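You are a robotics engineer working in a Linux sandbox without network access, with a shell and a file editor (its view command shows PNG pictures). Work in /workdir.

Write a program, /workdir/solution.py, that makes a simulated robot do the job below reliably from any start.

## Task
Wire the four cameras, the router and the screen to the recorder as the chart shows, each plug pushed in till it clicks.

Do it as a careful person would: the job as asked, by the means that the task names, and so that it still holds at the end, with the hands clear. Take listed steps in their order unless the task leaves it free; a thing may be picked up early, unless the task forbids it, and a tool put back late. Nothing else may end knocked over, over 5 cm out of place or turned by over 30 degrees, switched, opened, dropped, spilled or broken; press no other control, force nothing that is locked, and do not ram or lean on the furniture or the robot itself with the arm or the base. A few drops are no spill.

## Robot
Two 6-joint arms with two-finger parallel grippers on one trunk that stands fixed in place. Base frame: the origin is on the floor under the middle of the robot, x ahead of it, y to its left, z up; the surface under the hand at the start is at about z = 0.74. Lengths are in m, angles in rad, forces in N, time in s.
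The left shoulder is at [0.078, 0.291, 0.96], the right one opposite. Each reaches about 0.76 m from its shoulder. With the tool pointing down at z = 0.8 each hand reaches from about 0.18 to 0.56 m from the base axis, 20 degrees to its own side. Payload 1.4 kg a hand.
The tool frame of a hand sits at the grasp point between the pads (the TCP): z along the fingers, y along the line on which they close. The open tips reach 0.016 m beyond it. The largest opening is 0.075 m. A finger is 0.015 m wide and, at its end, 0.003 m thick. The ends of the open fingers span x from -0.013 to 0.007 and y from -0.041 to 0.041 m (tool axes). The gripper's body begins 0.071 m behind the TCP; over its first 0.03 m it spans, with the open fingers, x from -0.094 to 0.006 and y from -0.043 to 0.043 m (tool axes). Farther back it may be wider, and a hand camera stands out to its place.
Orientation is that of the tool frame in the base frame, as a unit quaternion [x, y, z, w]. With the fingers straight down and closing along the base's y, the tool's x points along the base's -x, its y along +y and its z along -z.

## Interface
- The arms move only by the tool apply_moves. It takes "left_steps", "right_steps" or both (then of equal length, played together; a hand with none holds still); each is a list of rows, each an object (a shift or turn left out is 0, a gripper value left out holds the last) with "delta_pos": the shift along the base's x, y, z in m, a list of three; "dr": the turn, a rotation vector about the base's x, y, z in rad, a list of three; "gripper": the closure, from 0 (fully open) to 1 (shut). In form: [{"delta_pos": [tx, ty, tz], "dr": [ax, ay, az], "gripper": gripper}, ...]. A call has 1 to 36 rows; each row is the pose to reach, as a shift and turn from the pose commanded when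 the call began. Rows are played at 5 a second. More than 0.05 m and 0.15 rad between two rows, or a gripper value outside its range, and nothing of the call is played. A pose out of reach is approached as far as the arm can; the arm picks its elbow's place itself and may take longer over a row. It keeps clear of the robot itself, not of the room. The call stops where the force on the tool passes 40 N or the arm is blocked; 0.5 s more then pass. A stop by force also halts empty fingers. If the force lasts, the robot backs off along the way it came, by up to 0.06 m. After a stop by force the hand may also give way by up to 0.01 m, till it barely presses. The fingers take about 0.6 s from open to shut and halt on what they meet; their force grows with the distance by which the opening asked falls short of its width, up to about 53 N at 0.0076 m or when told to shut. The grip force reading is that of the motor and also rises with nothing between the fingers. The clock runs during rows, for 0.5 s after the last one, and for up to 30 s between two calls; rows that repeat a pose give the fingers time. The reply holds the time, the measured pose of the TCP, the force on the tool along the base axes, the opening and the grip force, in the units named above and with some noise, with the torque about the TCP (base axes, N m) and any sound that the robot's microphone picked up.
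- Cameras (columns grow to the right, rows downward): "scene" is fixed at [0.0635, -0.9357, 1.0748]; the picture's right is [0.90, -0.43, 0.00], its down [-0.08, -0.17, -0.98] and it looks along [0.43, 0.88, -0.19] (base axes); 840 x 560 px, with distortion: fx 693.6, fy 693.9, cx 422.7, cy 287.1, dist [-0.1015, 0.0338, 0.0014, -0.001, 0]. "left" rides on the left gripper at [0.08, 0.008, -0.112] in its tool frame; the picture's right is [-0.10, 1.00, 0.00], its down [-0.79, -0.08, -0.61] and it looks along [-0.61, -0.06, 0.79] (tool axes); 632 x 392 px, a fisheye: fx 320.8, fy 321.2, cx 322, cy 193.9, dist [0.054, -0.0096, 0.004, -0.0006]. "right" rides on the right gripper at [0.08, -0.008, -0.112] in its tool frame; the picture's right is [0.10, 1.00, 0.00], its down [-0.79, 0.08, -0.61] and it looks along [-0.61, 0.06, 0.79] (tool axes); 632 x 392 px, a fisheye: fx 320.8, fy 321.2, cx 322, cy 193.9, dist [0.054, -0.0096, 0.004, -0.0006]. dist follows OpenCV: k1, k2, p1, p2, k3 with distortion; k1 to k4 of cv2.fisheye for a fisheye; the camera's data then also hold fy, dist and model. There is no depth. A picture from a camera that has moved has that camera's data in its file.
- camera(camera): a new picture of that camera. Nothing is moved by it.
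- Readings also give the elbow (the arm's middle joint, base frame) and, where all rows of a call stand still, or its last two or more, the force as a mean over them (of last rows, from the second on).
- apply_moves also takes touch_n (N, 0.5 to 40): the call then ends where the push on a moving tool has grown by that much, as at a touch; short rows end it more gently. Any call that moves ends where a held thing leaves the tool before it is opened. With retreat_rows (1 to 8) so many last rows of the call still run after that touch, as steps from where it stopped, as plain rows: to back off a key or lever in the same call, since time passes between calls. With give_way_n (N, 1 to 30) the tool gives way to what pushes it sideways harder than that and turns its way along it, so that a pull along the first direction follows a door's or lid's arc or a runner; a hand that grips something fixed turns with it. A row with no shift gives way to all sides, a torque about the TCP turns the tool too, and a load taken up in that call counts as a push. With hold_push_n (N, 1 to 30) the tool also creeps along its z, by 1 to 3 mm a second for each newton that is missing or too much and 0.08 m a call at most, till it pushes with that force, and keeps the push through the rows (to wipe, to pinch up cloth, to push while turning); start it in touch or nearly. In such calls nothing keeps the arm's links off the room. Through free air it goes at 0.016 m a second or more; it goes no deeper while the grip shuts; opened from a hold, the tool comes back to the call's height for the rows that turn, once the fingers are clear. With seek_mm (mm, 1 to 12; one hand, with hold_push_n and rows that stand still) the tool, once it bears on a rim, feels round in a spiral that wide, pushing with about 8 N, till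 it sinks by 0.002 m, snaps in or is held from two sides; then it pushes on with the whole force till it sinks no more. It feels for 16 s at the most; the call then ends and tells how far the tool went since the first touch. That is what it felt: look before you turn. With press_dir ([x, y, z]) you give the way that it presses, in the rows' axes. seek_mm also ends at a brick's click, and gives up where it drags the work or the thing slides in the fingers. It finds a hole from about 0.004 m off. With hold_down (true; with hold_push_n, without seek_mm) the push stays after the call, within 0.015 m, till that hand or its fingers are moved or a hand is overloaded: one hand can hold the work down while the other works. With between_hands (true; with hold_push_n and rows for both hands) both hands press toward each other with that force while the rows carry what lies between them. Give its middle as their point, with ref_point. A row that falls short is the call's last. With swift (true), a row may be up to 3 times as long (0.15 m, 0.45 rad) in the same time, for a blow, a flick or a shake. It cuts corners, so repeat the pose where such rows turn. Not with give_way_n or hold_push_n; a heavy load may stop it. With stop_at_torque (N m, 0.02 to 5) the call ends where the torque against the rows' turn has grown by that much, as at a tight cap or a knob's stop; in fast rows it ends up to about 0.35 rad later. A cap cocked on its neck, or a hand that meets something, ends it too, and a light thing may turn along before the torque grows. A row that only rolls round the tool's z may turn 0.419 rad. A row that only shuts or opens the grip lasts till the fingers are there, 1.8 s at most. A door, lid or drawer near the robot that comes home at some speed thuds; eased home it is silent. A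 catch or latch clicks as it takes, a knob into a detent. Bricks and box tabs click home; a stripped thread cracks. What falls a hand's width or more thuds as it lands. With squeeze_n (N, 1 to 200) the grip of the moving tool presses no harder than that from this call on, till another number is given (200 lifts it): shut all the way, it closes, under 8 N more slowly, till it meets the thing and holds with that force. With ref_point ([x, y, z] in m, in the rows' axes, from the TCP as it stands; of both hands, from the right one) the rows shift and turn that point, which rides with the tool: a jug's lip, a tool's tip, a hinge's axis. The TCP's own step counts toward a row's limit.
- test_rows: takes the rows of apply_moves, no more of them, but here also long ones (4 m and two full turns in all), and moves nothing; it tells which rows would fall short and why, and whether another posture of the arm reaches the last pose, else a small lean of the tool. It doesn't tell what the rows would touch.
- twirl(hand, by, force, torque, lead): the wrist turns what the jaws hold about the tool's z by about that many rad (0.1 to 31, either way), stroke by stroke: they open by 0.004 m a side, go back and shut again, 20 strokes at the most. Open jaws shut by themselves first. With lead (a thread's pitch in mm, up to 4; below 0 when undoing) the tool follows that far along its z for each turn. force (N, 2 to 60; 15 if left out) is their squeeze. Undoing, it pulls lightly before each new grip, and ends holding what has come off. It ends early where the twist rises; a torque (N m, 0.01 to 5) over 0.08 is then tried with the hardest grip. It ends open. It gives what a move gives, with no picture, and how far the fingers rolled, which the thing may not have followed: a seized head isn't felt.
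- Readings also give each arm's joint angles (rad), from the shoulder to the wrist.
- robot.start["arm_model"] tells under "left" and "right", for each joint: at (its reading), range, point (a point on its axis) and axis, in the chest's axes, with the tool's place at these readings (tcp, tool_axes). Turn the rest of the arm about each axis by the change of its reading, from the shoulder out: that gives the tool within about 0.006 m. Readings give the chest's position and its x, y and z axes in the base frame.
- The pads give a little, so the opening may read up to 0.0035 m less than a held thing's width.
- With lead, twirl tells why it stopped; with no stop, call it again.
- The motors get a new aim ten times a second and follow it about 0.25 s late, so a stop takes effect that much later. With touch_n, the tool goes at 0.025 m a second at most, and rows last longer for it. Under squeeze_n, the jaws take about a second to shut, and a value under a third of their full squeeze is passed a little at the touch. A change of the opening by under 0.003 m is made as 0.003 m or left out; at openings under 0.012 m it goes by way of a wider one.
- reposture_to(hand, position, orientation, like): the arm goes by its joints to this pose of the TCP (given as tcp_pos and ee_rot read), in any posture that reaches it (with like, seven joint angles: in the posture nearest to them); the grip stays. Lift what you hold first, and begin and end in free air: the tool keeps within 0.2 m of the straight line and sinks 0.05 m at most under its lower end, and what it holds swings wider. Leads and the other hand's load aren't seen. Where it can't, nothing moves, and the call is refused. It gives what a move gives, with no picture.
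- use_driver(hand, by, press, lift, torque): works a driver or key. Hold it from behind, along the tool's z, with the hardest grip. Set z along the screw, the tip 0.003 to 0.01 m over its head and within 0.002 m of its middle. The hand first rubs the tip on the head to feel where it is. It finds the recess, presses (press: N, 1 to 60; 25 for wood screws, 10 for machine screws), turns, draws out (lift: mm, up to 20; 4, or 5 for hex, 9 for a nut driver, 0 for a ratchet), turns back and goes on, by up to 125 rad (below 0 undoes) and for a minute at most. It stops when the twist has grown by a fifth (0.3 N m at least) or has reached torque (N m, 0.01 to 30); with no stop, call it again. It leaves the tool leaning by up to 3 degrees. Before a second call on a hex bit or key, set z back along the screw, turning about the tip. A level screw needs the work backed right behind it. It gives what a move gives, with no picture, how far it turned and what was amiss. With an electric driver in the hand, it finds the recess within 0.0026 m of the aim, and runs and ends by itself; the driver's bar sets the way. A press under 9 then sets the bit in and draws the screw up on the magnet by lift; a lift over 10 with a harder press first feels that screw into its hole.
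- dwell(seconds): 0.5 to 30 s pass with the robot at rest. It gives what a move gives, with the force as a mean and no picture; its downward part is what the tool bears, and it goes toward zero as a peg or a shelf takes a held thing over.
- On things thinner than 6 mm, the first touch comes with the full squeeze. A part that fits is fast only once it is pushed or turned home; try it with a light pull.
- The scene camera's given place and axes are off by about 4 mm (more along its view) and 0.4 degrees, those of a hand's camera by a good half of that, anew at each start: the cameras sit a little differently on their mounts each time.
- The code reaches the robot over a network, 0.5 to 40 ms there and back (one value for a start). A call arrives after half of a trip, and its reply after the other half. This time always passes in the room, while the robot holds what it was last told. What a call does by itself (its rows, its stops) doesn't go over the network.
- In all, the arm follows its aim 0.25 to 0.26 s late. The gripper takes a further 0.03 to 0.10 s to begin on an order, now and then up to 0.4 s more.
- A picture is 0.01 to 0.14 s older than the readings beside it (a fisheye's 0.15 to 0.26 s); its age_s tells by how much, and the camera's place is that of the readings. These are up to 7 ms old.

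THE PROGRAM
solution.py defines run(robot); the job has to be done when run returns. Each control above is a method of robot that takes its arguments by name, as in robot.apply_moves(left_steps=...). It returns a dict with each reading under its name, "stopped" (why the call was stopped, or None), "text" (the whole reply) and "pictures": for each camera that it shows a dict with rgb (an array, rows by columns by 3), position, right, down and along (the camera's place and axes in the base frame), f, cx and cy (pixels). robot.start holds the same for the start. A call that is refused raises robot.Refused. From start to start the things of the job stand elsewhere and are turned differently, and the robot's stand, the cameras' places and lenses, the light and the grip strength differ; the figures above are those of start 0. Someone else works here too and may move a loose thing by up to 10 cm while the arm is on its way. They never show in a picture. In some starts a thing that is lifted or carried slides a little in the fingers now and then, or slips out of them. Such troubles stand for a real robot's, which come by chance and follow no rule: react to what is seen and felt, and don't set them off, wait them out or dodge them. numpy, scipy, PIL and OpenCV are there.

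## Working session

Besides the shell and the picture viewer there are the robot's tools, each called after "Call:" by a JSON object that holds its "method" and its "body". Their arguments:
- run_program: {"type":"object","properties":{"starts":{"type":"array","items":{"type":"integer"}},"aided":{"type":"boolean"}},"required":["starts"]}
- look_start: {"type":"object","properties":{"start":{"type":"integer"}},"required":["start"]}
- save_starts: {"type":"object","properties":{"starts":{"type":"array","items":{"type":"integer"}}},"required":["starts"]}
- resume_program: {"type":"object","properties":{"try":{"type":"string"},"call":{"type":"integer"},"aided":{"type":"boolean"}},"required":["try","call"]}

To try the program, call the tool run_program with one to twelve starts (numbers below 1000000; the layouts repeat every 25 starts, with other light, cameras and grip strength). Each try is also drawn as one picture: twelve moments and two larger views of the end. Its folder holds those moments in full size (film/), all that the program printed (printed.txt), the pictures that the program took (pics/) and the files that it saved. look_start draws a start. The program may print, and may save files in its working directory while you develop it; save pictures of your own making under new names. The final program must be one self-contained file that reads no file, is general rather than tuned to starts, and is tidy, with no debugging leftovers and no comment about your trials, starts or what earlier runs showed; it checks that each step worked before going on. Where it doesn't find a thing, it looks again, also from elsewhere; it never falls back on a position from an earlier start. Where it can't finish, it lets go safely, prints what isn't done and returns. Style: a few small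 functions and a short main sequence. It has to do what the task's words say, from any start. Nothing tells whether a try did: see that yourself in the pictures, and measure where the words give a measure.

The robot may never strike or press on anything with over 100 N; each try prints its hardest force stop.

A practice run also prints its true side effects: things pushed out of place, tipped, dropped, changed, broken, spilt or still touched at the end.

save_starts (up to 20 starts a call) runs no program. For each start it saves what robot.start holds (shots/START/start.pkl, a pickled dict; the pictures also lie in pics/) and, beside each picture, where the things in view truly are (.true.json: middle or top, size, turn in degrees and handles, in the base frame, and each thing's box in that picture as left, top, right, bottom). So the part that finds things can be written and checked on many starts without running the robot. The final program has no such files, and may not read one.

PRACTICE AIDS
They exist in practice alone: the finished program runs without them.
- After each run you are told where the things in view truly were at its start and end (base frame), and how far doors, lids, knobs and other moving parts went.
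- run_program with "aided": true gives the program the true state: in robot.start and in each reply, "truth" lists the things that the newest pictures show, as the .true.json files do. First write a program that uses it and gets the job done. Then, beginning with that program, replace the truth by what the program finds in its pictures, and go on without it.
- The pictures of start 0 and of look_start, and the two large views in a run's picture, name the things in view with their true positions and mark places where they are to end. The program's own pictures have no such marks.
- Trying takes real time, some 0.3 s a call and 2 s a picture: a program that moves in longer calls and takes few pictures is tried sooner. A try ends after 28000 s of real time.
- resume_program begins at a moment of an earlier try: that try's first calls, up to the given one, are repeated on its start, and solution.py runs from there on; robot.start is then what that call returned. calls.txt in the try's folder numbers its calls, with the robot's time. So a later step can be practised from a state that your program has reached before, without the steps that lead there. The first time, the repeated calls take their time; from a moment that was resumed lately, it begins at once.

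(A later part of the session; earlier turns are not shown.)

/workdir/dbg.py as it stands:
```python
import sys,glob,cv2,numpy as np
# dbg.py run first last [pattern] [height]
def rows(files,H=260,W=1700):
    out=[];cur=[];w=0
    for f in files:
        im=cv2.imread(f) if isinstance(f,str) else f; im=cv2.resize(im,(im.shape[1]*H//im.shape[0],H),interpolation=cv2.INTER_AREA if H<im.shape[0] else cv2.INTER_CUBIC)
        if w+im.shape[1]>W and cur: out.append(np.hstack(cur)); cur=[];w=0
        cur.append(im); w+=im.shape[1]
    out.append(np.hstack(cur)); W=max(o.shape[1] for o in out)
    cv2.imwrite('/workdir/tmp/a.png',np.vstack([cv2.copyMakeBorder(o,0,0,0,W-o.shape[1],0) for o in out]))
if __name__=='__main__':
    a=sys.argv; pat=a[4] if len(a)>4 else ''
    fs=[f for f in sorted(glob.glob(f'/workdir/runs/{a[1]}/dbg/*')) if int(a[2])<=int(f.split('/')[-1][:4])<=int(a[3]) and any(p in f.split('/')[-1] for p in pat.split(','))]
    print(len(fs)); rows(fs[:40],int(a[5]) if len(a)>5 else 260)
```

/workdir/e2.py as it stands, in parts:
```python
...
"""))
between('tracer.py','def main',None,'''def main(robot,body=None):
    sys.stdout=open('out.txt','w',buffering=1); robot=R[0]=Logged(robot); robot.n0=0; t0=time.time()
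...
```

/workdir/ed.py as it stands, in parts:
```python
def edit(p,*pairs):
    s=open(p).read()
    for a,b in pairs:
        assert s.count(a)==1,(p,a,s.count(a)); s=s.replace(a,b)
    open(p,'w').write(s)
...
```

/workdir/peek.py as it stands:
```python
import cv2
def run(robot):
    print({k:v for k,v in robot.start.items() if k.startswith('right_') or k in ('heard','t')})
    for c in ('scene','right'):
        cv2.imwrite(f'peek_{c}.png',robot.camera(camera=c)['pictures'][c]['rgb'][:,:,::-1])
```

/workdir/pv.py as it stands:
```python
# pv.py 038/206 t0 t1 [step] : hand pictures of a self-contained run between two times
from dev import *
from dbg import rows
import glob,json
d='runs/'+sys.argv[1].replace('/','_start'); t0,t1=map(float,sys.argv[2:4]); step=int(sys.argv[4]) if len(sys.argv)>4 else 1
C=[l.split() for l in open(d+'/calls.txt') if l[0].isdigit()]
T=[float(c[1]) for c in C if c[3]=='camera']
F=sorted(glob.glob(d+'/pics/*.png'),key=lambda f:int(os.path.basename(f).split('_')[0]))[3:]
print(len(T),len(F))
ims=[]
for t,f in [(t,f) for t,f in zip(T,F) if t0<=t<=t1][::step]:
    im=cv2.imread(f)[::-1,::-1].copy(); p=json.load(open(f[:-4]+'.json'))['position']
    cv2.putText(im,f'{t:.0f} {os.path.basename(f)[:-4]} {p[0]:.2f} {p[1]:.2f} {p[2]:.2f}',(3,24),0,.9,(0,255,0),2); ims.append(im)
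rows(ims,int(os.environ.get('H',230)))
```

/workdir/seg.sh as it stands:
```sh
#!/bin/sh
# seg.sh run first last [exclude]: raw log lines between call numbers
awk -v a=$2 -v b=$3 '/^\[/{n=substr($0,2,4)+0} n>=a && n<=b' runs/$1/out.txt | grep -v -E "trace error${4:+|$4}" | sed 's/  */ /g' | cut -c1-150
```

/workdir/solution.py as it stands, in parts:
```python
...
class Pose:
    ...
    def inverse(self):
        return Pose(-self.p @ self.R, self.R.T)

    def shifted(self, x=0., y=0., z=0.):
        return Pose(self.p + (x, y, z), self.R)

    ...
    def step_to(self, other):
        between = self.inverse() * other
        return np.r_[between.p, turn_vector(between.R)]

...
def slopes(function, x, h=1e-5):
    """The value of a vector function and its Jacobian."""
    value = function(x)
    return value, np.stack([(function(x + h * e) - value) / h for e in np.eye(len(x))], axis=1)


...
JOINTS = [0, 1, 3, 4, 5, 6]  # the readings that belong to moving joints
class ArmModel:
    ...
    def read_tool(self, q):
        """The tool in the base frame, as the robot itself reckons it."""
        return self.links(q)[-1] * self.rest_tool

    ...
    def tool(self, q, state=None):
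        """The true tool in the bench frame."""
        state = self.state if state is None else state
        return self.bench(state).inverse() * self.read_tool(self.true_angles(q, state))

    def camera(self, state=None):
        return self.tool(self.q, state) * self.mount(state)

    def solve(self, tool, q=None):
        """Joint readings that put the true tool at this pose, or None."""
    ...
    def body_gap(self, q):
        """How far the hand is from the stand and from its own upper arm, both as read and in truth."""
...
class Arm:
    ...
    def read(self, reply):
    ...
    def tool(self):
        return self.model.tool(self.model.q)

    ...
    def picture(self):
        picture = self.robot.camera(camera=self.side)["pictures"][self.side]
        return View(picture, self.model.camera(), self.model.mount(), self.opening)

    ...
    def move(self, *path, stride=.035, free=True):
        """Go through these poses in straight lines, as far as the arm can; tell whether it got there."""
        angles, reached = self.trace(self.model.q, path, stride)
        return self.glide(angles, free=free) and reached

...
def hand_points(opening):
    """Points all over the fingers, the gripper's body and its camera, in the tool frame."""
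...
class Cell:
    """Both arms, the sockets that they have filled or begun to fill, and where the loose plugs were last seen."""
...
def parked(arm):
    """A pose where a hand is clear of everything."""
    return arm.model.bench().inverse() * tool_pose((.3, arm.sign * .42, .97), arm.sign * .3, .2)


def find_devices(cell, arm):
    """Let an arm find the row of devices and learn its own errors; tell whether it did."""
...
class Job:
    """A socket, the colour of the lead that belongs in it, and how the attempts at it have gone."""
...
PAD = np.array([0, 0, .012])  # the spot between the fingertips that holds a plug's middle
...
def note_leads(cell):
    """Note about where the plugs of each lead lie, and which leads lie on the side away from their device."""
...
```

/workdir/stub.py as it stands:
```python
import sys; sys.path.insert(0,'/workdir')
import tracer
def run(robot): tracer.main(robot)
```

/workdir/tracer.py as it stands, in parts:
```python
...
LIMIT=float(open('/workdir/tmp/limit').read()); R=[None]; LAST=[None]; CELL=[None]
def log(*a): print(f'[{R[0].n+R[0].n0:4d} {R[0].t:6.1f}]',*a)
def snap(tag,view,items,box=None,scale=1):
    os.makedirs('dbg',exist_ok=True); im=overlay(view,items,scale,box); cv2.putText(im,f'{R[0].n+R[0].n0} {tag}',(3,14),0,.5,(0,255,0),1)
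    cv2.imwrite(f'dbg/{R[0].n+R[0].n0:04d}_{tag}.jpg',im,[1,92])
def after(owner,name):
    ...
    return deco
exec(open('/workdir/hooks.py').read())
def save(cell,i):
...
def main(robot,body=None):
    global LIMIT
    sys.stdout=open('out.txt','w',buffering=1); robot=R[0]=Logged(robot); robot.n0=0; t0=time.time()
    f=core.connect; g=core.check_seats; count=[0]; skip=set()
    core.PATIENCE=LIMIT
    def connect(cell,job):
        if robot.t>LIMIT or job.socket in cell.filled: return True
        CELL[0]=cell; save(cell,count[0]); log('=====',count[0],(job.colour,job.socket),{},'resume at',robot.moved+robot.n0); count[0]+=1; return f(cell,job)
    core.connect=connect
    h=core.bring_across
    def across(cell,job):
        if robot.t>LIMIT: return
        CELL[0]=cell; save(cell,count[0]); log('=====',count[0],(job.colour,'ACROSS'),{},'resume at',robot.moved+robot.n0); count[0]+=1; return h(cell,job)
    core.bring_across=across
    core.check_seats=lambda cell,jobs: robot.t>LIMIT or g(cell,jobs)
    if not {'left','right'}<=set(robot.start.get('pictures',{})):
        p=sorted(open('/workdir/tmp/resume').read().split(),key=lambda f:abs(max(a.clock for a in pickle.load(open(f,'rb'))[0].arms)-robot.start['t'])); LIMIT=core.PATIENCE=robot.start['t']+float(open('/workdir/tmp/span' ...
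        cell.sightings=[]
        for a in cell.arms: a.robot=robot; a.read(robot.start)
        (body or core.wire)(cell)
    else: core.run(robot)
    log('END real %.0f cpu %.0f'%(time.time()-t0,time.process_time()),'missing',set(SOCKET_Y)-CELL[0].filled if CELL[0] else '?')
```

View /workdir/tmp/a.png

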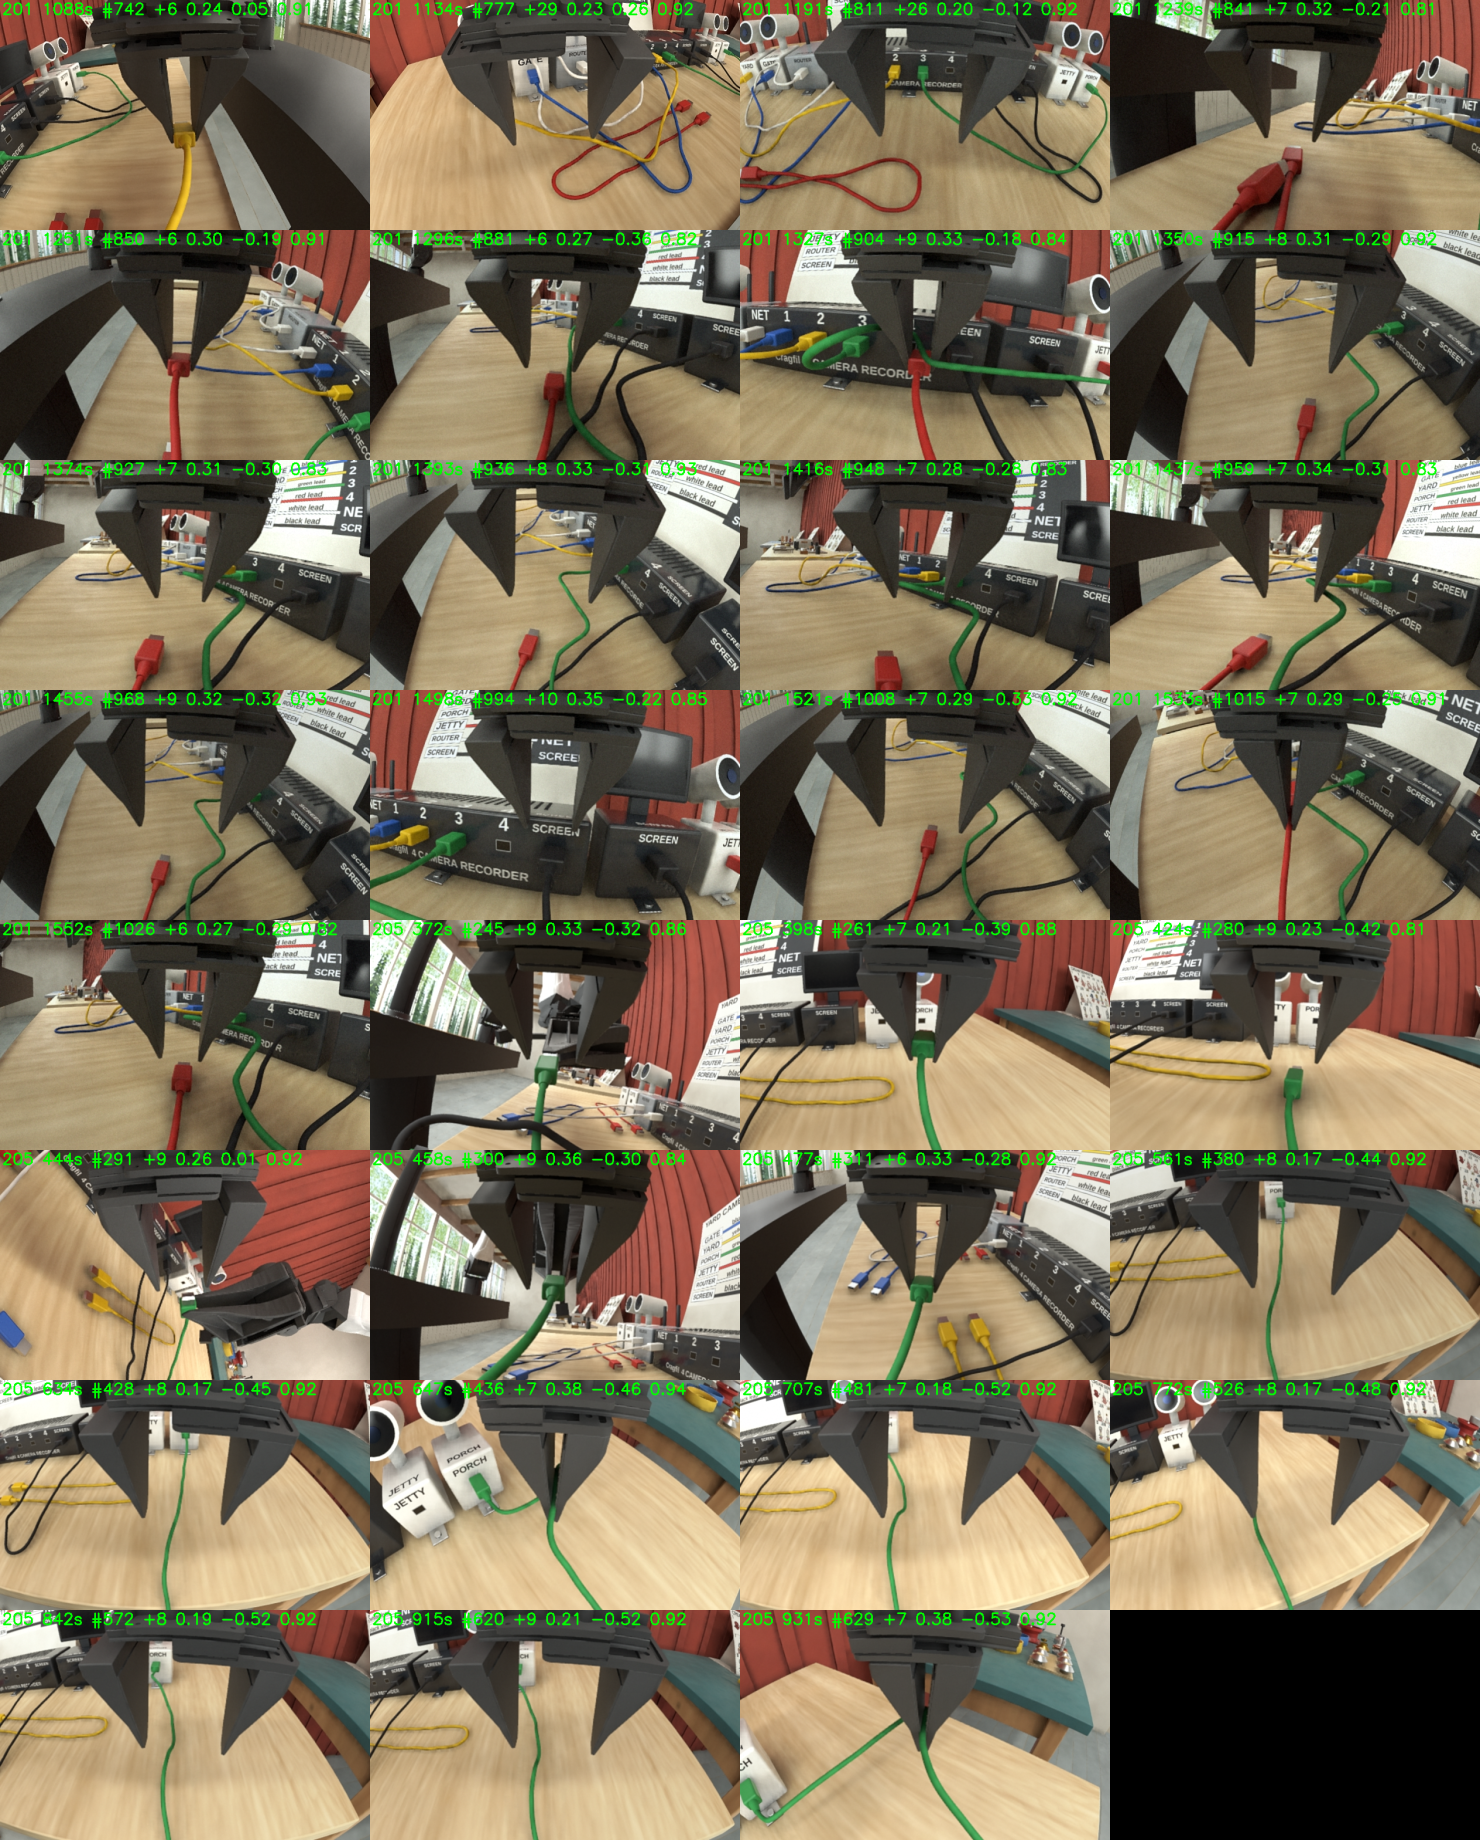

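```bash
cd /workdir && grep -n "=====" runs/037_start199/out.txt | sed -n 5,9p; ./seg.sh 037_start199 250 700 "spot|slip|push" | head -90
```

```text
185:[ 249  390.8] ===== 4 ('green', 'PORCH') {} resume at 248
229:[ 324  492.6] ===== 5 ('green', '3') {} resume at 323
381:[ 505  870.6] ===== 6 ('blue', 'GATE') {} resume at 505
413:[ 555  941.2] ===== 7 ('blue', '1') {} resume at 554
457:[ 625 1052.9] ===== 8 ('yellow', 'ACROSS') {} resume at 624
[ 257 401.4] grasp r at [-197. -124.] 77 q0.95 D 0 t0.76 l0 w0 o34 leeway 0.23 room 0.111 hazard 0.0
[ 259 407.1] grasp r at [-197. -123.] 77 q0.90 D 0 t0.76 l0 w0 o34 leeway 0.23 room 0.111 hazard 0.0
[ 261 410.5] refined [-197.1 -122.6 5.9] ypr[76.9 0.1 -0.8] 0.81 marks 11
[ 263 414.3] shut 0.0151 53.1 pad [ 0.5 -0. 0.2] tilt 0.76 tipz -1.0
[ 269 421.6] measure 0.38 [-0. 0.8 -0. ] [-0.1 0.1 -0.2] pad [ 0.5 -0.9 0.3] tilt 0.76
[ 276 432.0] felt -2.7
[ 285 445.6] enter False (0, 0.001) [ 0.6 -0.7 -1.2] [-8.1, 0.7, 4.0]
[ 287 448.4] drawn None [-16.4 2.1 0.6]
[ 293 455.1] measure 0.68 [ 0.1 0.8 -0.4] [-0. 0.9 0.3] pad [ 3.1 -0.8 0.1] tilt 0.78
[ 299 463.4] felt 0.2
[ 308 476.9] enter True (0, 0.0025) [ 3. -0.8 0.5] [-7.9, 1.3, 2.5]
 [#320 t=487.9] {'heard': 'snap'}
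[ 321 489.5] press True [14.9 -1.5 0.4]
[ 323 492.6] let go 15.0 [ -16.3 -388. 92.3]
[ 324 492.6] PLUGGED PORCH
[ 324 492.6] ===== 5 ('green', '3') {} resume at 323
[ 344 520.3] grasp r at [-261. -122.] 86 q0.81 IND -62 t-0.25 rev l0.55 w0 o22 leeway 0.06 room 0.099 hazard 4.1
[ 344 520.3] travel failed right [-264.5 -183.9 147.2] ypr[ 88.2 14.3 180. ]
[ 346 533.6] grasp r at [-261. -122.] 86 q0.81 IND -122 t-0.25 rev l0.55 w0 o42 leeway 0.08 room 0.101 hazard 4.1
[ 348 551.7] off [ 6. -19. -26. 52. -3. -3.] [5.0, 1.1, 12.1] tcp [-251.3 -239.7 26.4]
[ 349 553.0] off [ 8. -28. -37. 68. -5. -9.] [7.2, 2.0, 15.5] tcp [-250.9 -240.3 26.4]
[ 350 554.4] shut 0.0 27.9 pad [-121.7 -4.5 12.4] tilt -0.25 tipz -5.2
[ 350 554.4] setback the fingers did not close on the lead alone
green lead to 3: the fingers did not close on the lead alone
[ 352 557.0] move failed right [-263.4 -241.2 59.7] ypr[ 101.1 11.5 -145. ]
[ 352 557.0] let go 22.0 [-263.8 -241.2 24.8]
[ 364 575.0] grasp r at [-261. -122.] 86 q0.82 IND -62 t-0.25 rev l0.55 w0 o22 leeway 0.07 room 0.098 hazard 4.1
[ 365 587.4] off [ -39. 21. -29. -13. -12. -110.] [2.7, -1.9, 1.3] tcp [-258.4 -186.2 151.4]
[ 365 587.4] travel failed right [-264. -184. 147.] ypr[ 90.4 14.3 -180. ]
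[ 367 589.8] grasp r at [-261. -122.] 86 q0.82 IND -122 t-0.25 rev l0.55 w0 o42 leeway 0.08 room 0.101 hazard 4.1
[ 370 606.1] off [ 8. -35. -28. 62. -4. -7.] [6.6, 1.0, 15.6] tcp [-251.6 -240. 26.3]
[ 371 607.4] shut 0.0 36.5 pad [-121.3 -5.1 11.9] tilt -0.25 tipz -5.3
[ 371 607.4] setback the fingers did not close on the lead alone
green lead to 3: the fingers did not close on the lead alone
[ 373 610.0] move failed right [-267.9 -240.5 59.3] ypr[ 100.8 11.4 -144.7]
[ 373 610.0] let go 22.0 [-268.9 -240.4 24.8]
 [#374 t=610.8] {'stopped': "stopped in row 2 (right hand): the arm was blocked (hand on the robot's body); the commanded pose is now the measured one
[ 374 610.8] off [-556. 55. 660. -302. 444. 955.] [1.3, -0.5, 1.5] tcp [-274. -240.9 28.8]
[ 374 610.8] travel failed right [-145.9 -60. 140. ] ypr[177.3 -11.5 180. ]
 [#375 t=611.5] {'stopped': "stopped in row 1 (right hand): the arm was blocked (hand on the robot's body); the commanded pose is now the measured one
[ 375 611.5] off [-182. 155. 513. -277. 369. 1329.] [1.3, 0.2, 0.1] tcp [-274. -240.9 28.8]
[ 375 611.5] travel failed right [-145.9 -190. 140. ] ypr[177.7 -11.5 180. ]
[ 383 625.3] grasp r at [-262. -123.] 87 q0.84 IND -74 t-0.45 rev l0.55 w0 o22 leeway 0.07 room 0.100 hazard 4.2
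[ 383 625.3] travel failed right [-264.8 -197.1 147.6] ypr[ 88.9 14.3 180. ]
[ 385 637.7] grasp r at [-262. -123.] 87 q0.84 IND -170 t-0.45 rev l0.55 w-0.5 o27 leeway 0.08 room 0.085 hazard 4.2
[ 388 652.2] off [-10. -12. -30. 49. 6. -9.] [4.1, -2.8, 10.1] tcp [-254.1 -295.5 22.8]
[ 389 653.5] shut 0.0 40.7 pad [-171.1 -3.2 8.8] tilt -0.45 tipz -3.0
[ 389 653.5] setback the fingers did not close on the lead alone
green lead to 3: the fingers did not close on the lead alone
[ 391 656.2] move failed right [-269.1 -287.3 60.1] ypr[ 74.8 20.9 -142.2]
[ 391 656.2] let go 22.0 [-269. -287.2 25. ]
[ 392 657.5] off [-818. 159. 510. -167. 495. 1090.] [3.7, -0.1, 2.3] tcp [-271.7 -285.7 28. ]
[ 392 657.5] travel failed right [-145.9 -60. 140. ] ypr[170.5 -11.5 180. ]
[ 393 658.2] off [-451. 229. 382. -156. 411. 1508.] [1.6, 0.4, -4.7] tcp [-267.7 -287.2 30. ]
[ 393 658.2] travel failed right [-145.9 -190. 140. ] ypr[ 174. -11.5 -180. ]
[ 401 672.9] grasp r at [-262. -122.] 88 q0.85 IND -86 t-0.25 rev l0.55 w0 o42 leeway 0.08 room 0.099 hazard 2.7
[ 401 672.9] travel failed right [-265.6 -208.1 148. ] ypr[ 85.9 14.3 180. ]
[ 403 685.6] grasp r at [-262. -122.] 88 q0.85 IND -134 t-0.25 rev l0.55 w0 o42 leeway 0.09 room 0.099 hazard 2.7
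[ 405 704.8] off [ 4. -22. -23. 51. -2. -3.] [4.2, 1.8, 12.3] tcp [-251.1 -253.4 26.6]
[ 406 706.1] off [ 5. -30. -31. 66. -3. -4.] [6.3, 1.6, 15.7] tcp [-252.1 -253.5 26.4]
[ 407 707.6] shut 0.0 28.3 pad [-133.8 -2.2 11.5] tilt -0.25 tipz -5.5
[ 407 707.6] setback the fingers did not close on the lead alone
green lead to 3: the fingers did not close on the lead alone
[ 409 710.3] move failed right [-272.3 -251.4 59.6] ypr[ 97. 10.9 -143.1]
[ 409 710.3] let go 22.0 [-273. -251.2 25. ]
[ 410 711.5] off [-700. 48. 688. -322. 402. 1193.] [3.1, -0.7, -1.3] tcp [-276.3 -251.3 27.8]
[ 410 711.5] travel failed right [-145.9 -60. 140. ] ypr[-164.8 -11.5 180. ]
[ 411 712.3] off [-275. 179. 495. -266. 366. 1355.] [3.5, -0.6, -3.6] tcp [-276.2 -251.3 27.9]
[ 411 712.3] travel failed right [-145.9 -190. 140. ] ypr[-179.6 -11.5 -180. ]
[ 412 713.0] off [-715. 158. 566. -189. 375. 1193.] [3.2, -0.2, -3.0] tcp [-276.2 -251.3 28. ]
[ 412 713.0] travel failed right [-145.9 -60. 140. ] ypr[-163.6 -4.4 -180. ]
[ 413 713.8] off [-231. 303. 373. -142. 375. 1140.] [3.9, -1.2, -2.7] tcp [-276.1 -251.3 28. ]
[ 413 713.8] travel failed right [-145.9 -190. 140. ] ypr[165.6 -4.4 180. ]
[ 414 714.5] off [-918. -172. 1045. -421. 479. 778.] [3.5, -1.0, -1.9] tcp [-276.1 -251.3 28. ]
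[ 414 714.5] travel failed right [-145.9 60. 140. ] ypr[-176.3 -11.5 180. ]
[ 415 715.3] off [ 131. 112. 589. -286. 299. 1673.] [4.2, -1.9, -3.0] tcp [-276. -251.3 28. ]
[ 415 715.3] travel failed right [-145.9 -320. 140. ] ypr[175.8 -11.5 180. ]
[ 416 716.1] off [-960. -88. 941. -305. 401. 845.] [4.3, -1.0, -2.7] tcp [-276. -251.3 28. ]
[ 416 716.1] travel failed right [-145.9 60. 140. ] ypr[-169.6 -4.4 180. ]
[ 417 716.9] off [ 168. 216. 485. -168. 338. 1593.] [4.0, -0.3, -2.9] tcp [-276. -251.3 28. ]
[ 417 716.9] travel failed right [-145.9 -320. 140. ] ypr[168.8 -4.4 180. ]
[ 418 717.6] off [-746. 403. 289. 110. 298. 1103.] [5.1, -0.4, -2.9] tcp [-275.9 -251.3 28. ]
[ 418 717.6] travel failed right [-145.9 -60. 140. ] ypr[-167.2 11.7 -180. ]
[ 419 718.4] off [-289. 553. 131. 125. 347. 1359.] [4.0, -1.1, -2.6] tcp [-275.9 -251.3 28. ]
[ 419 718.4] travel failed right [-145.9 -190. 140. ] ypr[-178.5 11.7 -180. ]
[ 420 719.6] off [ 238. 552. 494. -236. 385. 1559.] [1.5, -1.2, -3.0] tcp [-275.1 -251.5 27.9]
[ 421 720.4] off [ 239. 547. 494. -236. 384. 1559.] [2.6, -3.0, -6.2] tcp [-274. -251.3 28.4]
[ 422 721.2] off [ 239. 548. 493. -236. 384. 1559.] [1.8, 0.2, -4.5] tcp [-273.8 -251.3 28.3]
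[ 430 733.2] off [ 190. 455. 222. 91. 461. 1974.] [2.9, -1.2, -3.9] tcp [-273.8 -251.3 28.8]
[ 430 733.2] travel failed right [-146. -320. 140.] ypr[-170.1 11.7 -180. ]
```

```bash
cd /workdir && ./seg.sh 037_start199 430 505 "spot|slip|push|off|travel failed" | head -40; H=150 python3 pv.py 038/205 480 520 1; sed -n 322,345p runs/038_start205/calls.txt | awk '{printf "%s:%s:%s  ", $1,$2,substr($4,1,3)}'; cat tmp/span tmp/limit; cat ed.py
```

```text
[ 439 747.5] setback the lead is not in sight
green lead to 3: the lead is not in sight
[ 458 776.5] no grasp
[ 458 776.5] cord end green [-517.2 -434.2 6.5] -173
[ 458 776.5] grasp r at [-517. -434.] -173 q0.00 IND -343 t-0.00 rev l0 w0 o42 leeway 0.21 room 0.035 hazard 13.3
[ 460 790.6] grasp r at [-517. -434.] -173 q0.00 IND -343 t-0.00 rev l0 w0 o42 leeway 0.19 room 0.036 hazard 13.3
[ 463 797.4] shut 0.0027 52.7 pad [-344. -7.5 -4. ] tilt -0.00 tipz -1.6
[ 464 799.7] way down [ -76.4 -459.2 20.5] -60 room 75
[ 469 806.9] way down [ -76.4 -459.2 20.5] -60 room 75
[ 474 815.8] let go 21.5 [ -72.8 -465.1 52.2]
[ 474 815.8] laid [-247.5 -169. 37.2] ypr[119.3 1.2 0.2]
[ 501 853.0] grasp r at [-264. -205.] 119 q0.64 IND -122 t-0.25 rev l0 w0 o42 leeway 0.20 room 0.101 hazard 5.1
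[ 504 864.8] grasp r at [-264. -205.] 119 q0.64 IND -98 t0.25 l0 w-0.5 o47 leeway 0.15 room 0.129 hazard 5.1
[ 505 870.6] setback the way to the plug is barred
green lead to 3: the way to the plug is barred
[ 505 870.6] ===== 6 ('blue', 'GATE') {} resume at 505
367 367
322:493.9:app  323:494.0:cam  324:496.6:app  325:496.6:cam  326:499.2:app  327:499.2:cam  328:502.3:app  329:502.3:cam  330:503.7:app  331:503.8:cam  332:505.1:app  333:505.2:cam  334:506.6:app  335:506.6:cam  336:508.0:app  337:509.7:app  338:510.9:app  339:512.6:app  340:512.6:cam  341:515.6:app  342:515.7:cam  343:517.5:app  344:517.5:cam  345:519.3:app  330
1800
def edit(p,*pairs):
    s=open(p).read()
    for a,b in pairs:
        assert s.count(a)==1,(p,a,s.count(a)); s=s.replace(a,b)
    open(p,'w').write(s)
def between(p,a,b,new):
    s=open(p).read(); i=s.index(a); j=s.index(b,i) if b else len(s); open(p,'w').write(s[:i]+new+s[j:])
```

```bash
cd /workdir && cat > tmp/e1.py <<'E'
from ed import *
edit('tracer.py',("""    if not {'left','right'}<=set(robot.start.get('pictures',{})):
""","""    if robot.start['t']>1 and os.path.exists('/workdir/tmp/cold'):
        robot.start=dict(robot.start,pictures={c:robot.camera(camera=c)['pictures'][c] for c in ('left','right')})
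        cell=CELL[0]=core.Cell(robot); LIMIT=core.PATIENCE=robot.start['t']+float(open('/workdir/tmp/span').read())
        for a in cell.arms:
            P=a.model.read_tool(a.motors).shifted(-.05,0,.05)
            try: r=robot.reposture_to(hand=a.side,position=P.p.tolist(),orientation=Rotation.from_matrix(P.R).as_quat().tolist())
            except Exception as e: print('reposture',e); continue
            q=np.array(r[a.side+'_joint angles'])[JOINTS]
            for _ in range(5):
                e,J=slopes(lambda q:P.step_to(a.model.read_tool(q)),q); q=q-np.linalg.solve(J,e)
            a.aim=q; a.read(r)
        for a in cell.arms: a.move(parked(a))
        all(core.find_devices(cell,a) for a in cell.arms); core.note_leads(cell); log('lag',[(a.lag*1000).round() for a in cell.arms])
        exec(open('/workdir/tmp/cold').read(),dict(vars(core),cell=cell,log=log,scene=scene,snap=snap,core=core))
    elif not {'left','right'}<=set(robot.start.get('pictures',{})):
"""))
open('hooks.py','a').write('''
@after(core,'set_down')
def _(r,g,P):
    if g.behind:
        a=g.arm; log('down',((P*g.place).inverse()*a.tool)(PAD)*1000,'tipz %.1f'%(1000*a.tool(hand_points(round(a.opening,3)))[:,2].min()),a.reply[a.side+'_ft_force'],'gap %.0f'%(1000*a.model.body_gap(a.model.q)))
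        if os.path.exists('/workdir/tmp/more'): snap('down',a.picture(),[])
@after(core.Held,'__init__')
def _(r,h,*a):
    if h.grasp.behind and os.path.exists('/workdir/tmp/more'): snap('shut',h.arm.picture(),[])
''')
E
python3 -c "exec(open('tmp/e1.py').read())"
cat > tmp/cold <<'E'
cell.filled={'ROUTER','NET','MONITOR','SCREEN','PORCH'}
connect(cell,Job('green','3'))
E
touch tmp/more; echo 330 > tmp/span; cp stub.py solution.py
```

```text
(no output)
```

Call:
{"method": "resume_program", "body": {"try": "038_start205", "call": 339}}

```text
start 205: the program ran to its end; ended at 827 s after 202 calls; force stops 0; side effects: none; picture: runs/041_start205/film.png
truly, at the start (base frame, m): blue lead middle [0.355, 0.103, 0.743]; blue plug middle [0.273, -0.024, 0.746], turned 155.0 degrees; blue plug middle [0.309, -0.041, 0.746], turned 155.0 degrees; yellow lead middle [0.404, -0.293, 0.743]; yellow plug middle [0.384, -0.144, 0.746], turned 0.0 degrees; yellow plug middle [0.424, -0.144, 0.746], turned 0.0 degrees; green lead middle [0.347, -0.366, 0.743]; green plug middle [0.288, -0.227, 0.746], turned 16.0 degrees; green plug middle [0.326, -0.216, 0.746], turned 16.0 degrees; red lead middle [0.496, 0.203, 0.743]; red plug middle [0.477, 0.053, 0.746], turned -180.0 degrees; red plug middle [0.517, 0.054, 0.746], turned -180.0 degrees; white lead middle [0.512, 0.109, 0.745]; white plug middle [0.467, -0.027, 0.746], turned 157.0 degrees; white plug middle [0.504, -0.043, 0.746], turned 157.0 degrees; black lead middle [0.488, -0.324, 0.743]
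truly, at the end (base frame, m): blue lead middle [0.355, 0.103, 0.743]; blue plug middle [0.273, -0.024, 0.746], turned 155.0 degrees; blue plug middle [0.309, -0.041, 0.746], turned 155.0 degrees; yellow lead middle [0.399, -0.293, 0.743]; yellow plug middle [0.383, -0.144, 0.746], turned -4.0 degrees; yellow plug middle [0.424, -0.144, 0.746], turned -2.0 degrees; green lead middle [0.462, -0.285, 0.78]; green plug middle [0.536, -0.113, 0.785], turned 90.0 degrees; green plug middle [0.536, -0.475, 0.785], turned 88.0 degrees; red lead middle [0.494, 0.203, 0.743]; red plug middle [0.471, 0.053, 0.746], turned -177.0 degrees; red plug middle [0.517, 0.054, 0.746], turned -180.0 degrees; white lead middle [0.39, 0.065, 0.762]; white plug middle [0.536, 0.025, 0.785], turned -90.0 degrees; white plug middle [0.536, 0.111, 0.785], turned -89.0 degrees; black lead middle [0.393, -0.235, 0.757]
```

```bash
cd /workdir; ./seg.sh 041_start205 0 300 "spot|slip|push" | head -60; python3 -c "
from dbg import rows
import glob
rows(sorted(glob.glob('runs/041_start205/dbg/*down*')+glob.glob('runs/041_start205/dbg/*shut*')),260)"
```

```text
[ 15 535.3] devices left True [ 0.4 0.8 16.5 34. -1.1 -0.7 533.8 -94.5 739.6]
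[ 24 550.9] devices right True [ -2.8 5.7 10.2 -1.8 -18.5 -27.5 544.3 -87.7 737.1]
[ 24 550.9] astray {'yellow', 'red'}
[ 24 550.9] leads {'blue': '-240,51', 'yellow': '-145,-54', 'green': '-250,0', 'red': '-33,144', 'white': '-250,0', 'black': '-250,0'}
[ 24 550.9] lag [array([ -7., -16., -3., 9., -6., -13.]), array([ -4., -14., -6., 7., -8., -9.])]
[ 24 550.9] ===== 0 ('green', '3') {} resume at 24
[ 43 583.5] travel failed left [-170. -60. 140.] ypr[180. 17.2 180. ]
[ 69 626.5] cord end green [-505.4 -425.4 6.5] -159
[ 69 626.5] grasp r at [-505. -425.] -159 q0.00 IND -280 t-0.25 rev l0 w0 o42 leeway 0.20 room 0.112 hazard 13.3
[ 72 633.5] grasp r at [-505. -425.] -159 q0.00 IND -280 t-0.25 rev l0 w0 o42 leeway 0.20 room 0.112 hazard 13.3
[ 75 639.8] down [1.6 0.2 2.7] tipz 0.7 [-5.1, 1.0, 7.0] gap 19
[ 77 641.2] shut 0.0021 55.1 pad [-278.9 27.4 -0.3] tilt -0.20 tipz 1.0
[ 79 643.6] way down [ -70.4 -558. 20.1] -60 room 174
[ 84 650.9] way down [ -70.4 -558. 20.1] -60 room 174
[ 86 655.1] off [ 28. 13. -19. 71. -48. 6.] [-5.6, 8.5, 1.3] tcp [ -67.7 -530.6 33.6]
[ 87 657.5] off [ 23. -8. 28. 49. -47. -5.] [0.3, 6.2, 4.2] tcp [ -71.8 -531. 16.7]
[ 89 660.6] let go 22.2 [ -68.7 -540.2 53.3]
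[ 89 660.6] laid [-312.7 -407.2 50.9] ypr[156.8 -1.6 -2.7]
[ 90 664.2] off [-58. -48. 11. -30. -10. -36.] [2.6, -1.9, -1.2] tcp [-231.3 -337.4 148.9]
[ 92 666.1] off [-57. -24. -9. 3. -15. -16.] [2.8, -1.3, 1.2] tcp [-234. -335.6 149.1]
[ 126 702.5] cord end green [-513.2 -463.1 6.5] -173
[ 126 702.5] grasp r at [-513. -463.] -173 q0.00 IND -239 t0.25 l0 w0.5 o47 leeway 0.21 room 0.112 hazard 13.3
[ 129 711.9] grasp r at [-513. -463.] -173 q0.00 IND -239 t0.25 l0 w0.5 o47 leeway 0.25 room 0.122 hazard 13.3
[ 131 717.0] down [-0.7 -0.1 2.4] tipz 0.5 [0.2, 0.1, 4.7] gap 26
[ 133 718.6] shut 0.0027 55.3 pad [-239.3 -2.8 -0.6] tilt 0.25 tipz 0.5
[ 135 721.0] way down [ -99.1 -108.9 20.1] -86 room 6
[ 140 728.6] way down [ -99.1 -108.9 20.1] -86 room 6
[ 145 738.3] let go 21.6 [-101.3 -108.6 53.3]
[ 145 738.3] laid [-108.4 -351.2 42.5] ypr[-92.4 -0.1 -0.1]
[ 147 743.0] grasp r at [-147. -204.] -153 q0.90 IND 0 t-0.25 rev l0 w0 o34 leeway 0.94 room 0.042 hazard 0.0
[ 149 747.7] grasp r at [-149. -206.] -156 q0.91 IND 0 t-0.25 rev l0 w0 o34 leeway 0.93 room 0.043 hazard 0.1
[ 151 751.6] refined [-151.1 -206.9 12.2] ypr[-156.1 -3.9 1.5] 0.84 marks 2
[ 153 755.2] shut 0.0149 55.3 pad [-0. 0. -3.6] tilt -0.25 tipz 1.8
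[ 154 757.0] way down [ -81.8 -328. 20.1] 94 room 49
[ 160 765.9] way down [ -81.8 -328. 20.1] 94 room 51
[ 165 774.6] let go 15.1 [ -85.9 -328. 55.9]
[ 165 774.6] laid [ -86. -325.1 47.8] ypr[-85.9 0. -0.1]
[ 167 779.0] grasp r at [ -99. -309.] -101 q0.95 D 0 t0.68 l0 w0 o28 leeway 0.29 room 0.012 hazard 2.0
[ 169 783.8] grasp r at [-100. -311.] -103 q0.95 D -4 t0.68 l0 w0 o34 leeway 0.25 room 0.009 hazard 0.0
[ 171 786.9] refined [-100.2 -310.4 6.7] ypr[-102.5 0.1 0.3] 0.91 marks 3
[ 174 792.1] shut 0.0149 54.5 pad [-3.2 -0. 0.3] tilt 0.68 tipz -0.0
[ 180 799.0] measure 0.69 [0.5 0.4 0.8] [ 0. 0. -0.] pad [-3.7 -0.4 -0.5] tilt 0.68
[ 187 810.5] felt -0.4
[ 190 816.3] enter True (0, 0.001) [ 4.2 -0.1 2.2] [-7.1, -1.4, 2.9]
 [#198 t=822.3] {'heard': 'snap'}
[ 199 823.8] press True [15.2 -1.3 -1.4]
[ 201 826.9] let go 15.1 [-21. -23.6 91.6]
[ 202 826.9] PLUGGED 3
[ 202 826.9] END real 691 cpu 36 missing {'YARD', 'JETTY', 'GATE', '1', '4', '2'}
```

View /workdir/tmp/a.png

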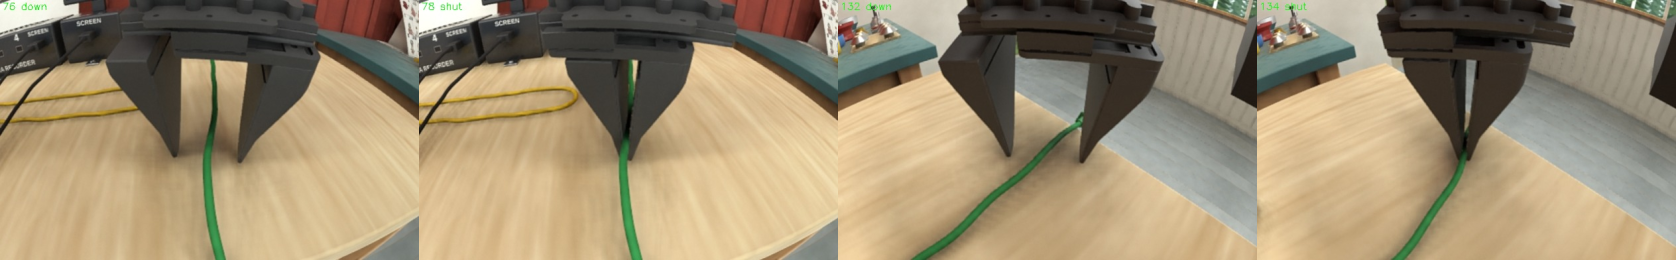

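```bash
cd /workdir && cat > t56.py <<'E'
import glob,re,sys,numpy as np
from collections import defaultdict
R=[]
for f in sorted(glob.glob('runs/02[7-9]*/out.txt')+glob.glob('runs/0[34]*/out.txt')):
    if sys.argv[1:] and not any(f[5:8]==a for a in sys.argv[1:]): continue
    g=None; ng=False
    for l in open(f):
        if '] grasp' in l: g=l; ng=False
        if 'no grasp' in l: ng=True
        if '] shut' in l and g:
            m=re.search(r'q([\d.]+) (IND|D) (-?\d+) t(\S+) (rev)? ?l(\S+) w(\S+) o(\d+) leeway (\S+)',g); g=None
            if not m or int(m[3])>-30: continue
            s=l.split('shut')[1].split()
            R.append(dict(f=f[5:17],n=l[1:5],q=float(m[1]),b=int(m[3]),t=float(m[4])*(-1 if m[5] else 1),rev=bool(m[5]),l=abs(float(m[6])),w=abs(float(m[7])),o=int(m[8]),lee=float(m[9]),op=float(s[0]),z=float(s[-1]),ng=ng))
print(len(R),np.histogram([r['op'] for r in R],[-1,.0005,.001,.0015,.002,.0025,.003,.004,.006,.009,1])[0])
for k,fn in dict(t=lambda r:r['t'],lo=lambda r:(r['l'],r['o']>30),w=lambda r:r['w'],z=lambda r:round(r['z']),q=lambda r:(r['q']>0,r['o']>30),ng=lambda r:r['ng'],lee=lambda r:min(round(r['lee']*20)/20,.3)).items():
    D=defaultdict(list)
    for r in R:
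        if k=='ng' or not r['ng']: D[fn(r)].append(r['op'])
    print(k,'  '.join(f"{a}: {sum(o<=.001 for o in v)}/{sum(o>=.009 for o in v)}/{len(v)}" for a,v in sorted(D.items())))
for r in R:
    if r['op']<=.002 and not r['ng']: print(*r.values())
E
python3 t56.py
```

```text
288 [ 45   1   4   4  43 112  63  11   4   1]
t -0.3: 1/0/11  0.0: 1/0/20  0.25: 31/1/225  0.45: 3/0/6  0.58: 1/0/3  0.68: 0/0/2  0.76: 0/0/2
lo (0.0, False): 14/1/113  (0.0, True): 4/0/127  (0.15, False): 0/0/1  (0.25, False): 2/0/5  (0.25, True): 4/0/5  (0.35, False): 0/0/2  (0.55, False): 2/0/3  (0.55, True): 11/0/13
w 0.0: 36/1/262  0.5: 1/0/7
z -6: 1/0/1  -5: 3/0/3  -4: 2/0/2  -3: 5/0/5  -2: 2/0/11  -1: 3/0/50  0: 4/1/83  1: 1/0/34  2: 5/0/11  3: 1/0/4  4: 3/0/7  5: 1/0/3  6: 3/0/6  7: 1/0/2  8: 0/0/1  9: 0/0/1  10: 1/0/1  14: 1/0/1  33: 0/0/1  36: 0/0/2  37: 0/0/3  38: 0/0/3  39: 0/0/11  40: 0/0/9  41: 0/0/5  42: 0/0/3  43: 0/0/2  45: 0/0/1  46: 0/0/1  47: 0/0/1  48: 0/0/1
q (False, False): 7/0/22  (False, True): 2/0/93  (True, False): 11/1/102  (True, True): 17/0/52
ng False: 37/1/269  True: 9/0/19
lee 0.05: 0/0/1  0.1: 7/0/8  0.15: 5/0/9  0.2: 7/0/21  0.25: 1/0/17  0.3: 17/1/213
027_start61/  697 0.62 -50 0.25 False 0.0 0.0 22 1.14 0.0016 39.9 False
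027_start65/  865 0.78 -61 0.25 False 0.0 0.0 22 1.12 0.0019 37.0 False
027_start67/  672 0.7 -49 0.25 False 0.0 0.0 22 0.79 0.0011 32.9 False
030_start108  498 0.0 -50 0.25 False 0.0 0.0 22 0.65 0.0 4.3 False
030_start108  547 0.0 -91 0.25 False 0.0 0.0 22 0.39 0.0 2.5 False
030_start108  595 0.0 -91 0.25 False 0.0 0.0 22 0.39 0.0 2.4 False
030_start108  643 0.0 -48 0.25 False 0.0 0.0 22 0.43 0.0 2.2 False
030_start110  387 0.58 -50 0.25 False 0.0 0.0 22 0.89 0.0 6.0 False
030_start111  474 0.93 -38 0.25 False 0.0 0.0 22 0.57 0.0 14.1 False
030_start115  562 0.0 -93 -0.3 True 0.0 0.0 22 0.5 0.0 4.1 False
030_start115  653 0.0 -38 0.25 True 0.25 0.0 22 0.19 0.0 1.0 False
030_start118  605 0.76 -74 0.45 False 0.0 0.0 22 0.72 0.0 10.3 False
030_start118  812 0.8 -38 0.25 False 0.55 0.0 22 0.85 0.0012 5.7 False
030_start118  832 0.57 -38 0.76 False 0.25 0.0 22 0.61 0.0012 0.2 False
030_start124  748 0.0 -109 0.25 False 0.25 0.0 22 0.2 0.0 1.9 False
031_start115  490 0.0 -189 0.0 True 0.0 0.0 42 0.21 0.0008 -1.2 False
032_start124  681 0.74 -110 0.25 False 0.55 0.0 42 0.19 0.0 5.2 False
032_start124  705 0.62 -86 0.25 False 0.55 0.0 42 0.14 0.0 6.8 False
032_start124  729 0.63 -157 0.25 False 0.25 0.0 42 0.11 0.0 2.0 False
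032_start124  772 0.88 -86 0.25 False 0.55 0.0 42 0.13 0.0 6.2 False
032_start124  796 0.85 -98 0.25 False 0.55 0.0 42 0.16 0.0 6.2 False
034_start127  602 0.75 -110 0.45 False 0.25 0.0 42 0.2 0.0 0.4 False
034_start127  620 0.87 -182 0.25 False 0.25 0.0 42 0.33 0.0 -0.0 False
034_start127  642 0.89 -98 0.58 False 0.25 0.0 42 0.2 0.0 0.1 False
034_start127  717 0.6 -176 0.25 False 0.55 0.0 42 0.2 0.0 -1.8 False
034_start127  745 0.69 -98 0.76 False 0.25 0.0 42 0.19 0.002 -1.2 False
034_start127  881 0.0 -378 0.25 False 0.0 0.0 42 0.27 0.002 -1.0 False
034_start135  497 0.62 -105 0.25 False 0.0 0.0 22 0.83 0.002 0.1 False
034_start138  453 0.85 -38 0.25 False 0.0 0.0 22 0.25 0.0 -2.7 False
034_start138  474 0.84 -38 0.25 False 0.0 0.0 22 0.46 0.0 -3.4 False
034_start143  581 0.82 -165 0.25 False 0.0 0.0 22 0.78 0.0 -0.8 False
034_start143  592 0.84 -162 0.25 False 0.0 0.0 22 0.79 0.0 -0.3 False
034_start143  614 0.61 -179 0.25 False 0.0 0.0 42 0.9 0.0012 -0.5 False
034_start143  627 0.62 -85 0.25 False 0.55 0.0 42 1.02 0.0019 1.4 False
034_start143  642 0.67 -95 0.25 False 0.55 0.0 42 1.1 0.0019 0.5 False
034_start143  822 0.72 -156 0.25 False 0.55 0.0 22 1.03 0.0 2.8 False
034_start145  274 0.97 -62 0.25 False 0.0 0.0 42 0.85 0.002 -0.4 False
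036_start165  861 0.7 -50 0.25 False 0.0 0.0 42 1.07 0.0 -2.8 False
036_start165  900 0.72 -50 0.25 False 0.0 0.0 42 1.08 0.0 -3.4 False
036_start165 1016 0.72 -50 0.25 False 0.0 0.0 22 1.06 0.0 -5.0 False
036_start170  403 0.0 -274 0.25 False 0.0 0.0 42 0.15 0.0 -1.6 False
036_start173  907 0.88 -38 0.25 False 0.0 0.0 22 0.88 0.0 3.9 False
036_start174  783 0.6 -50 0.25 False 0.55 0.0 42 0.11 0.0 -1.1 False
036_start174  801 0.6 -50 0.25 False 0.55 0.0 42 0.09 0.0 -3.9 False
036_start174  866 0.55 -98 0.25 False 0.55 0.0 42 0.16 0.0 -3.7 False
037_start199  350 0.81 -122 0.25 True 0.55 0.0 42 0.08 0.0 -5.2 False
037_start199  371 0.82 -122 0.25 True 0.55 0.0 42 0.08 0.0 -5.3 False
037_start199  389 0.84 -170 0.45 True 0.55 0.5 27 0.08 0.0 -3.0 False
037_start199  407 0.85 -134 0.25 True 0.55 0.0 42 0.09 0.0 -5.5 False
```

```bash
cd /workdir && cp peek.py solution.py
```

```text
(no output)
```

Call:
{"method": "resume_program", "body": {"try": "038_start206", "call": 395}}

```text
start 206: the program ran to its end; ended at 561 s after 2 calls; force stops 0; side effects: dc yellow lead is still touched; picture: runs/042_start206/film.png
truly, at the start (base frame, m): blue lead middle [0.287, 0.057, 0.743]; blue plug middle [0.293, -0.094, 0.746], turned -170.0 degrees; blue plug middle [0.333, -0.087, 0.746], turned -170.0 degrees; yellow lead middle [0.404, -0.393, 0.743]; yellow plug middle [0.384, -0.244, 0.746], turned 0.0 degrees; yellow plug middle [0.424, -0.244, 0.746], turned 0.0 degrees; green lead middle [0.288, -0.384, 0.743]; green plug middle [0.272, -0.234, 0.746], turned -2.0 degrees; green plug middle [0.312, -0.235, 0.746], turned -2.0 degrees; red lead middle [0.377, -0.017, 0.743]; red plug middle [0.338, -0.162, 0.746], turned 172.0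 degrees; red plug middle [0.378, -0.168, 0.746], turned 172.0 degrees; white lead middle [0.492, 0.022, 0.743]; white plug middle [0.445, -0.117, 0.746], turned 160.0 degrees; white plug middle [0.483, -0.131, 0.746], turned 160.0 degrees; black lead middle [0.504, -0.398, 0.743]
truly, at the end (base frame, m): blue lead middle [0.398, -0.009, 0.762]; blue plug middle [0.536, -0.121, 0.785], turned -91.0 degrees; blue plug middle [0.536, 0.099, 0.785], turned -89.0 degrees; yellow lead middle [0.288, -0.357, 0.88]; yellow plug middle [0.289, -0.412, 0.767], turned 82.0 degrees; yellow plug middle [0.219, -0.313, 0.72], turned 89.0 degrees; green lead middle [0.426, -0.394, 0.762]; green plug middle [0.536, -0.213, 0.785], turned -90.0 degrees; green plug middle [0.536, -0.575, 0.785], turned -91.0 degrees; red lead middle [0.377, -0.018, 0.743]; red plug middle [0.338, -0.164, 0.746], turned 170.0 degrees; red plug middle [0.378, -0.168, 0.746], turned 172.0 degrees; white lead middle [0.392, -0.042, 0.76]; white plug middle [0.536, -0.075, 0.785], turned -91.0 degrees; white plug middle [0.536, 0.011, 0.785], turned -89.0 degrees; black lead middle [0.443, -0.409, 0.761]
{'t': 561.0, 'right_tcp_pos': [0.3079, -0.3298, 0.9926], 'right_ee_rot': [-0.678, 0.685, -0.215, 0.159], 'right_ft_force': [0.2, -0.9, 1.8], 'right_wrist_torque': [-0.03, 0.06, -0.02], 'right_width': 0.0028, 'right_grasp_force': 58.0, 'right_joint angles': [0.164, -0.569, 0.0, 2.325, 0.866, 1.731, -1.44], 'right_elbow': [-0.06, -0.32, 1.1831]}
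```

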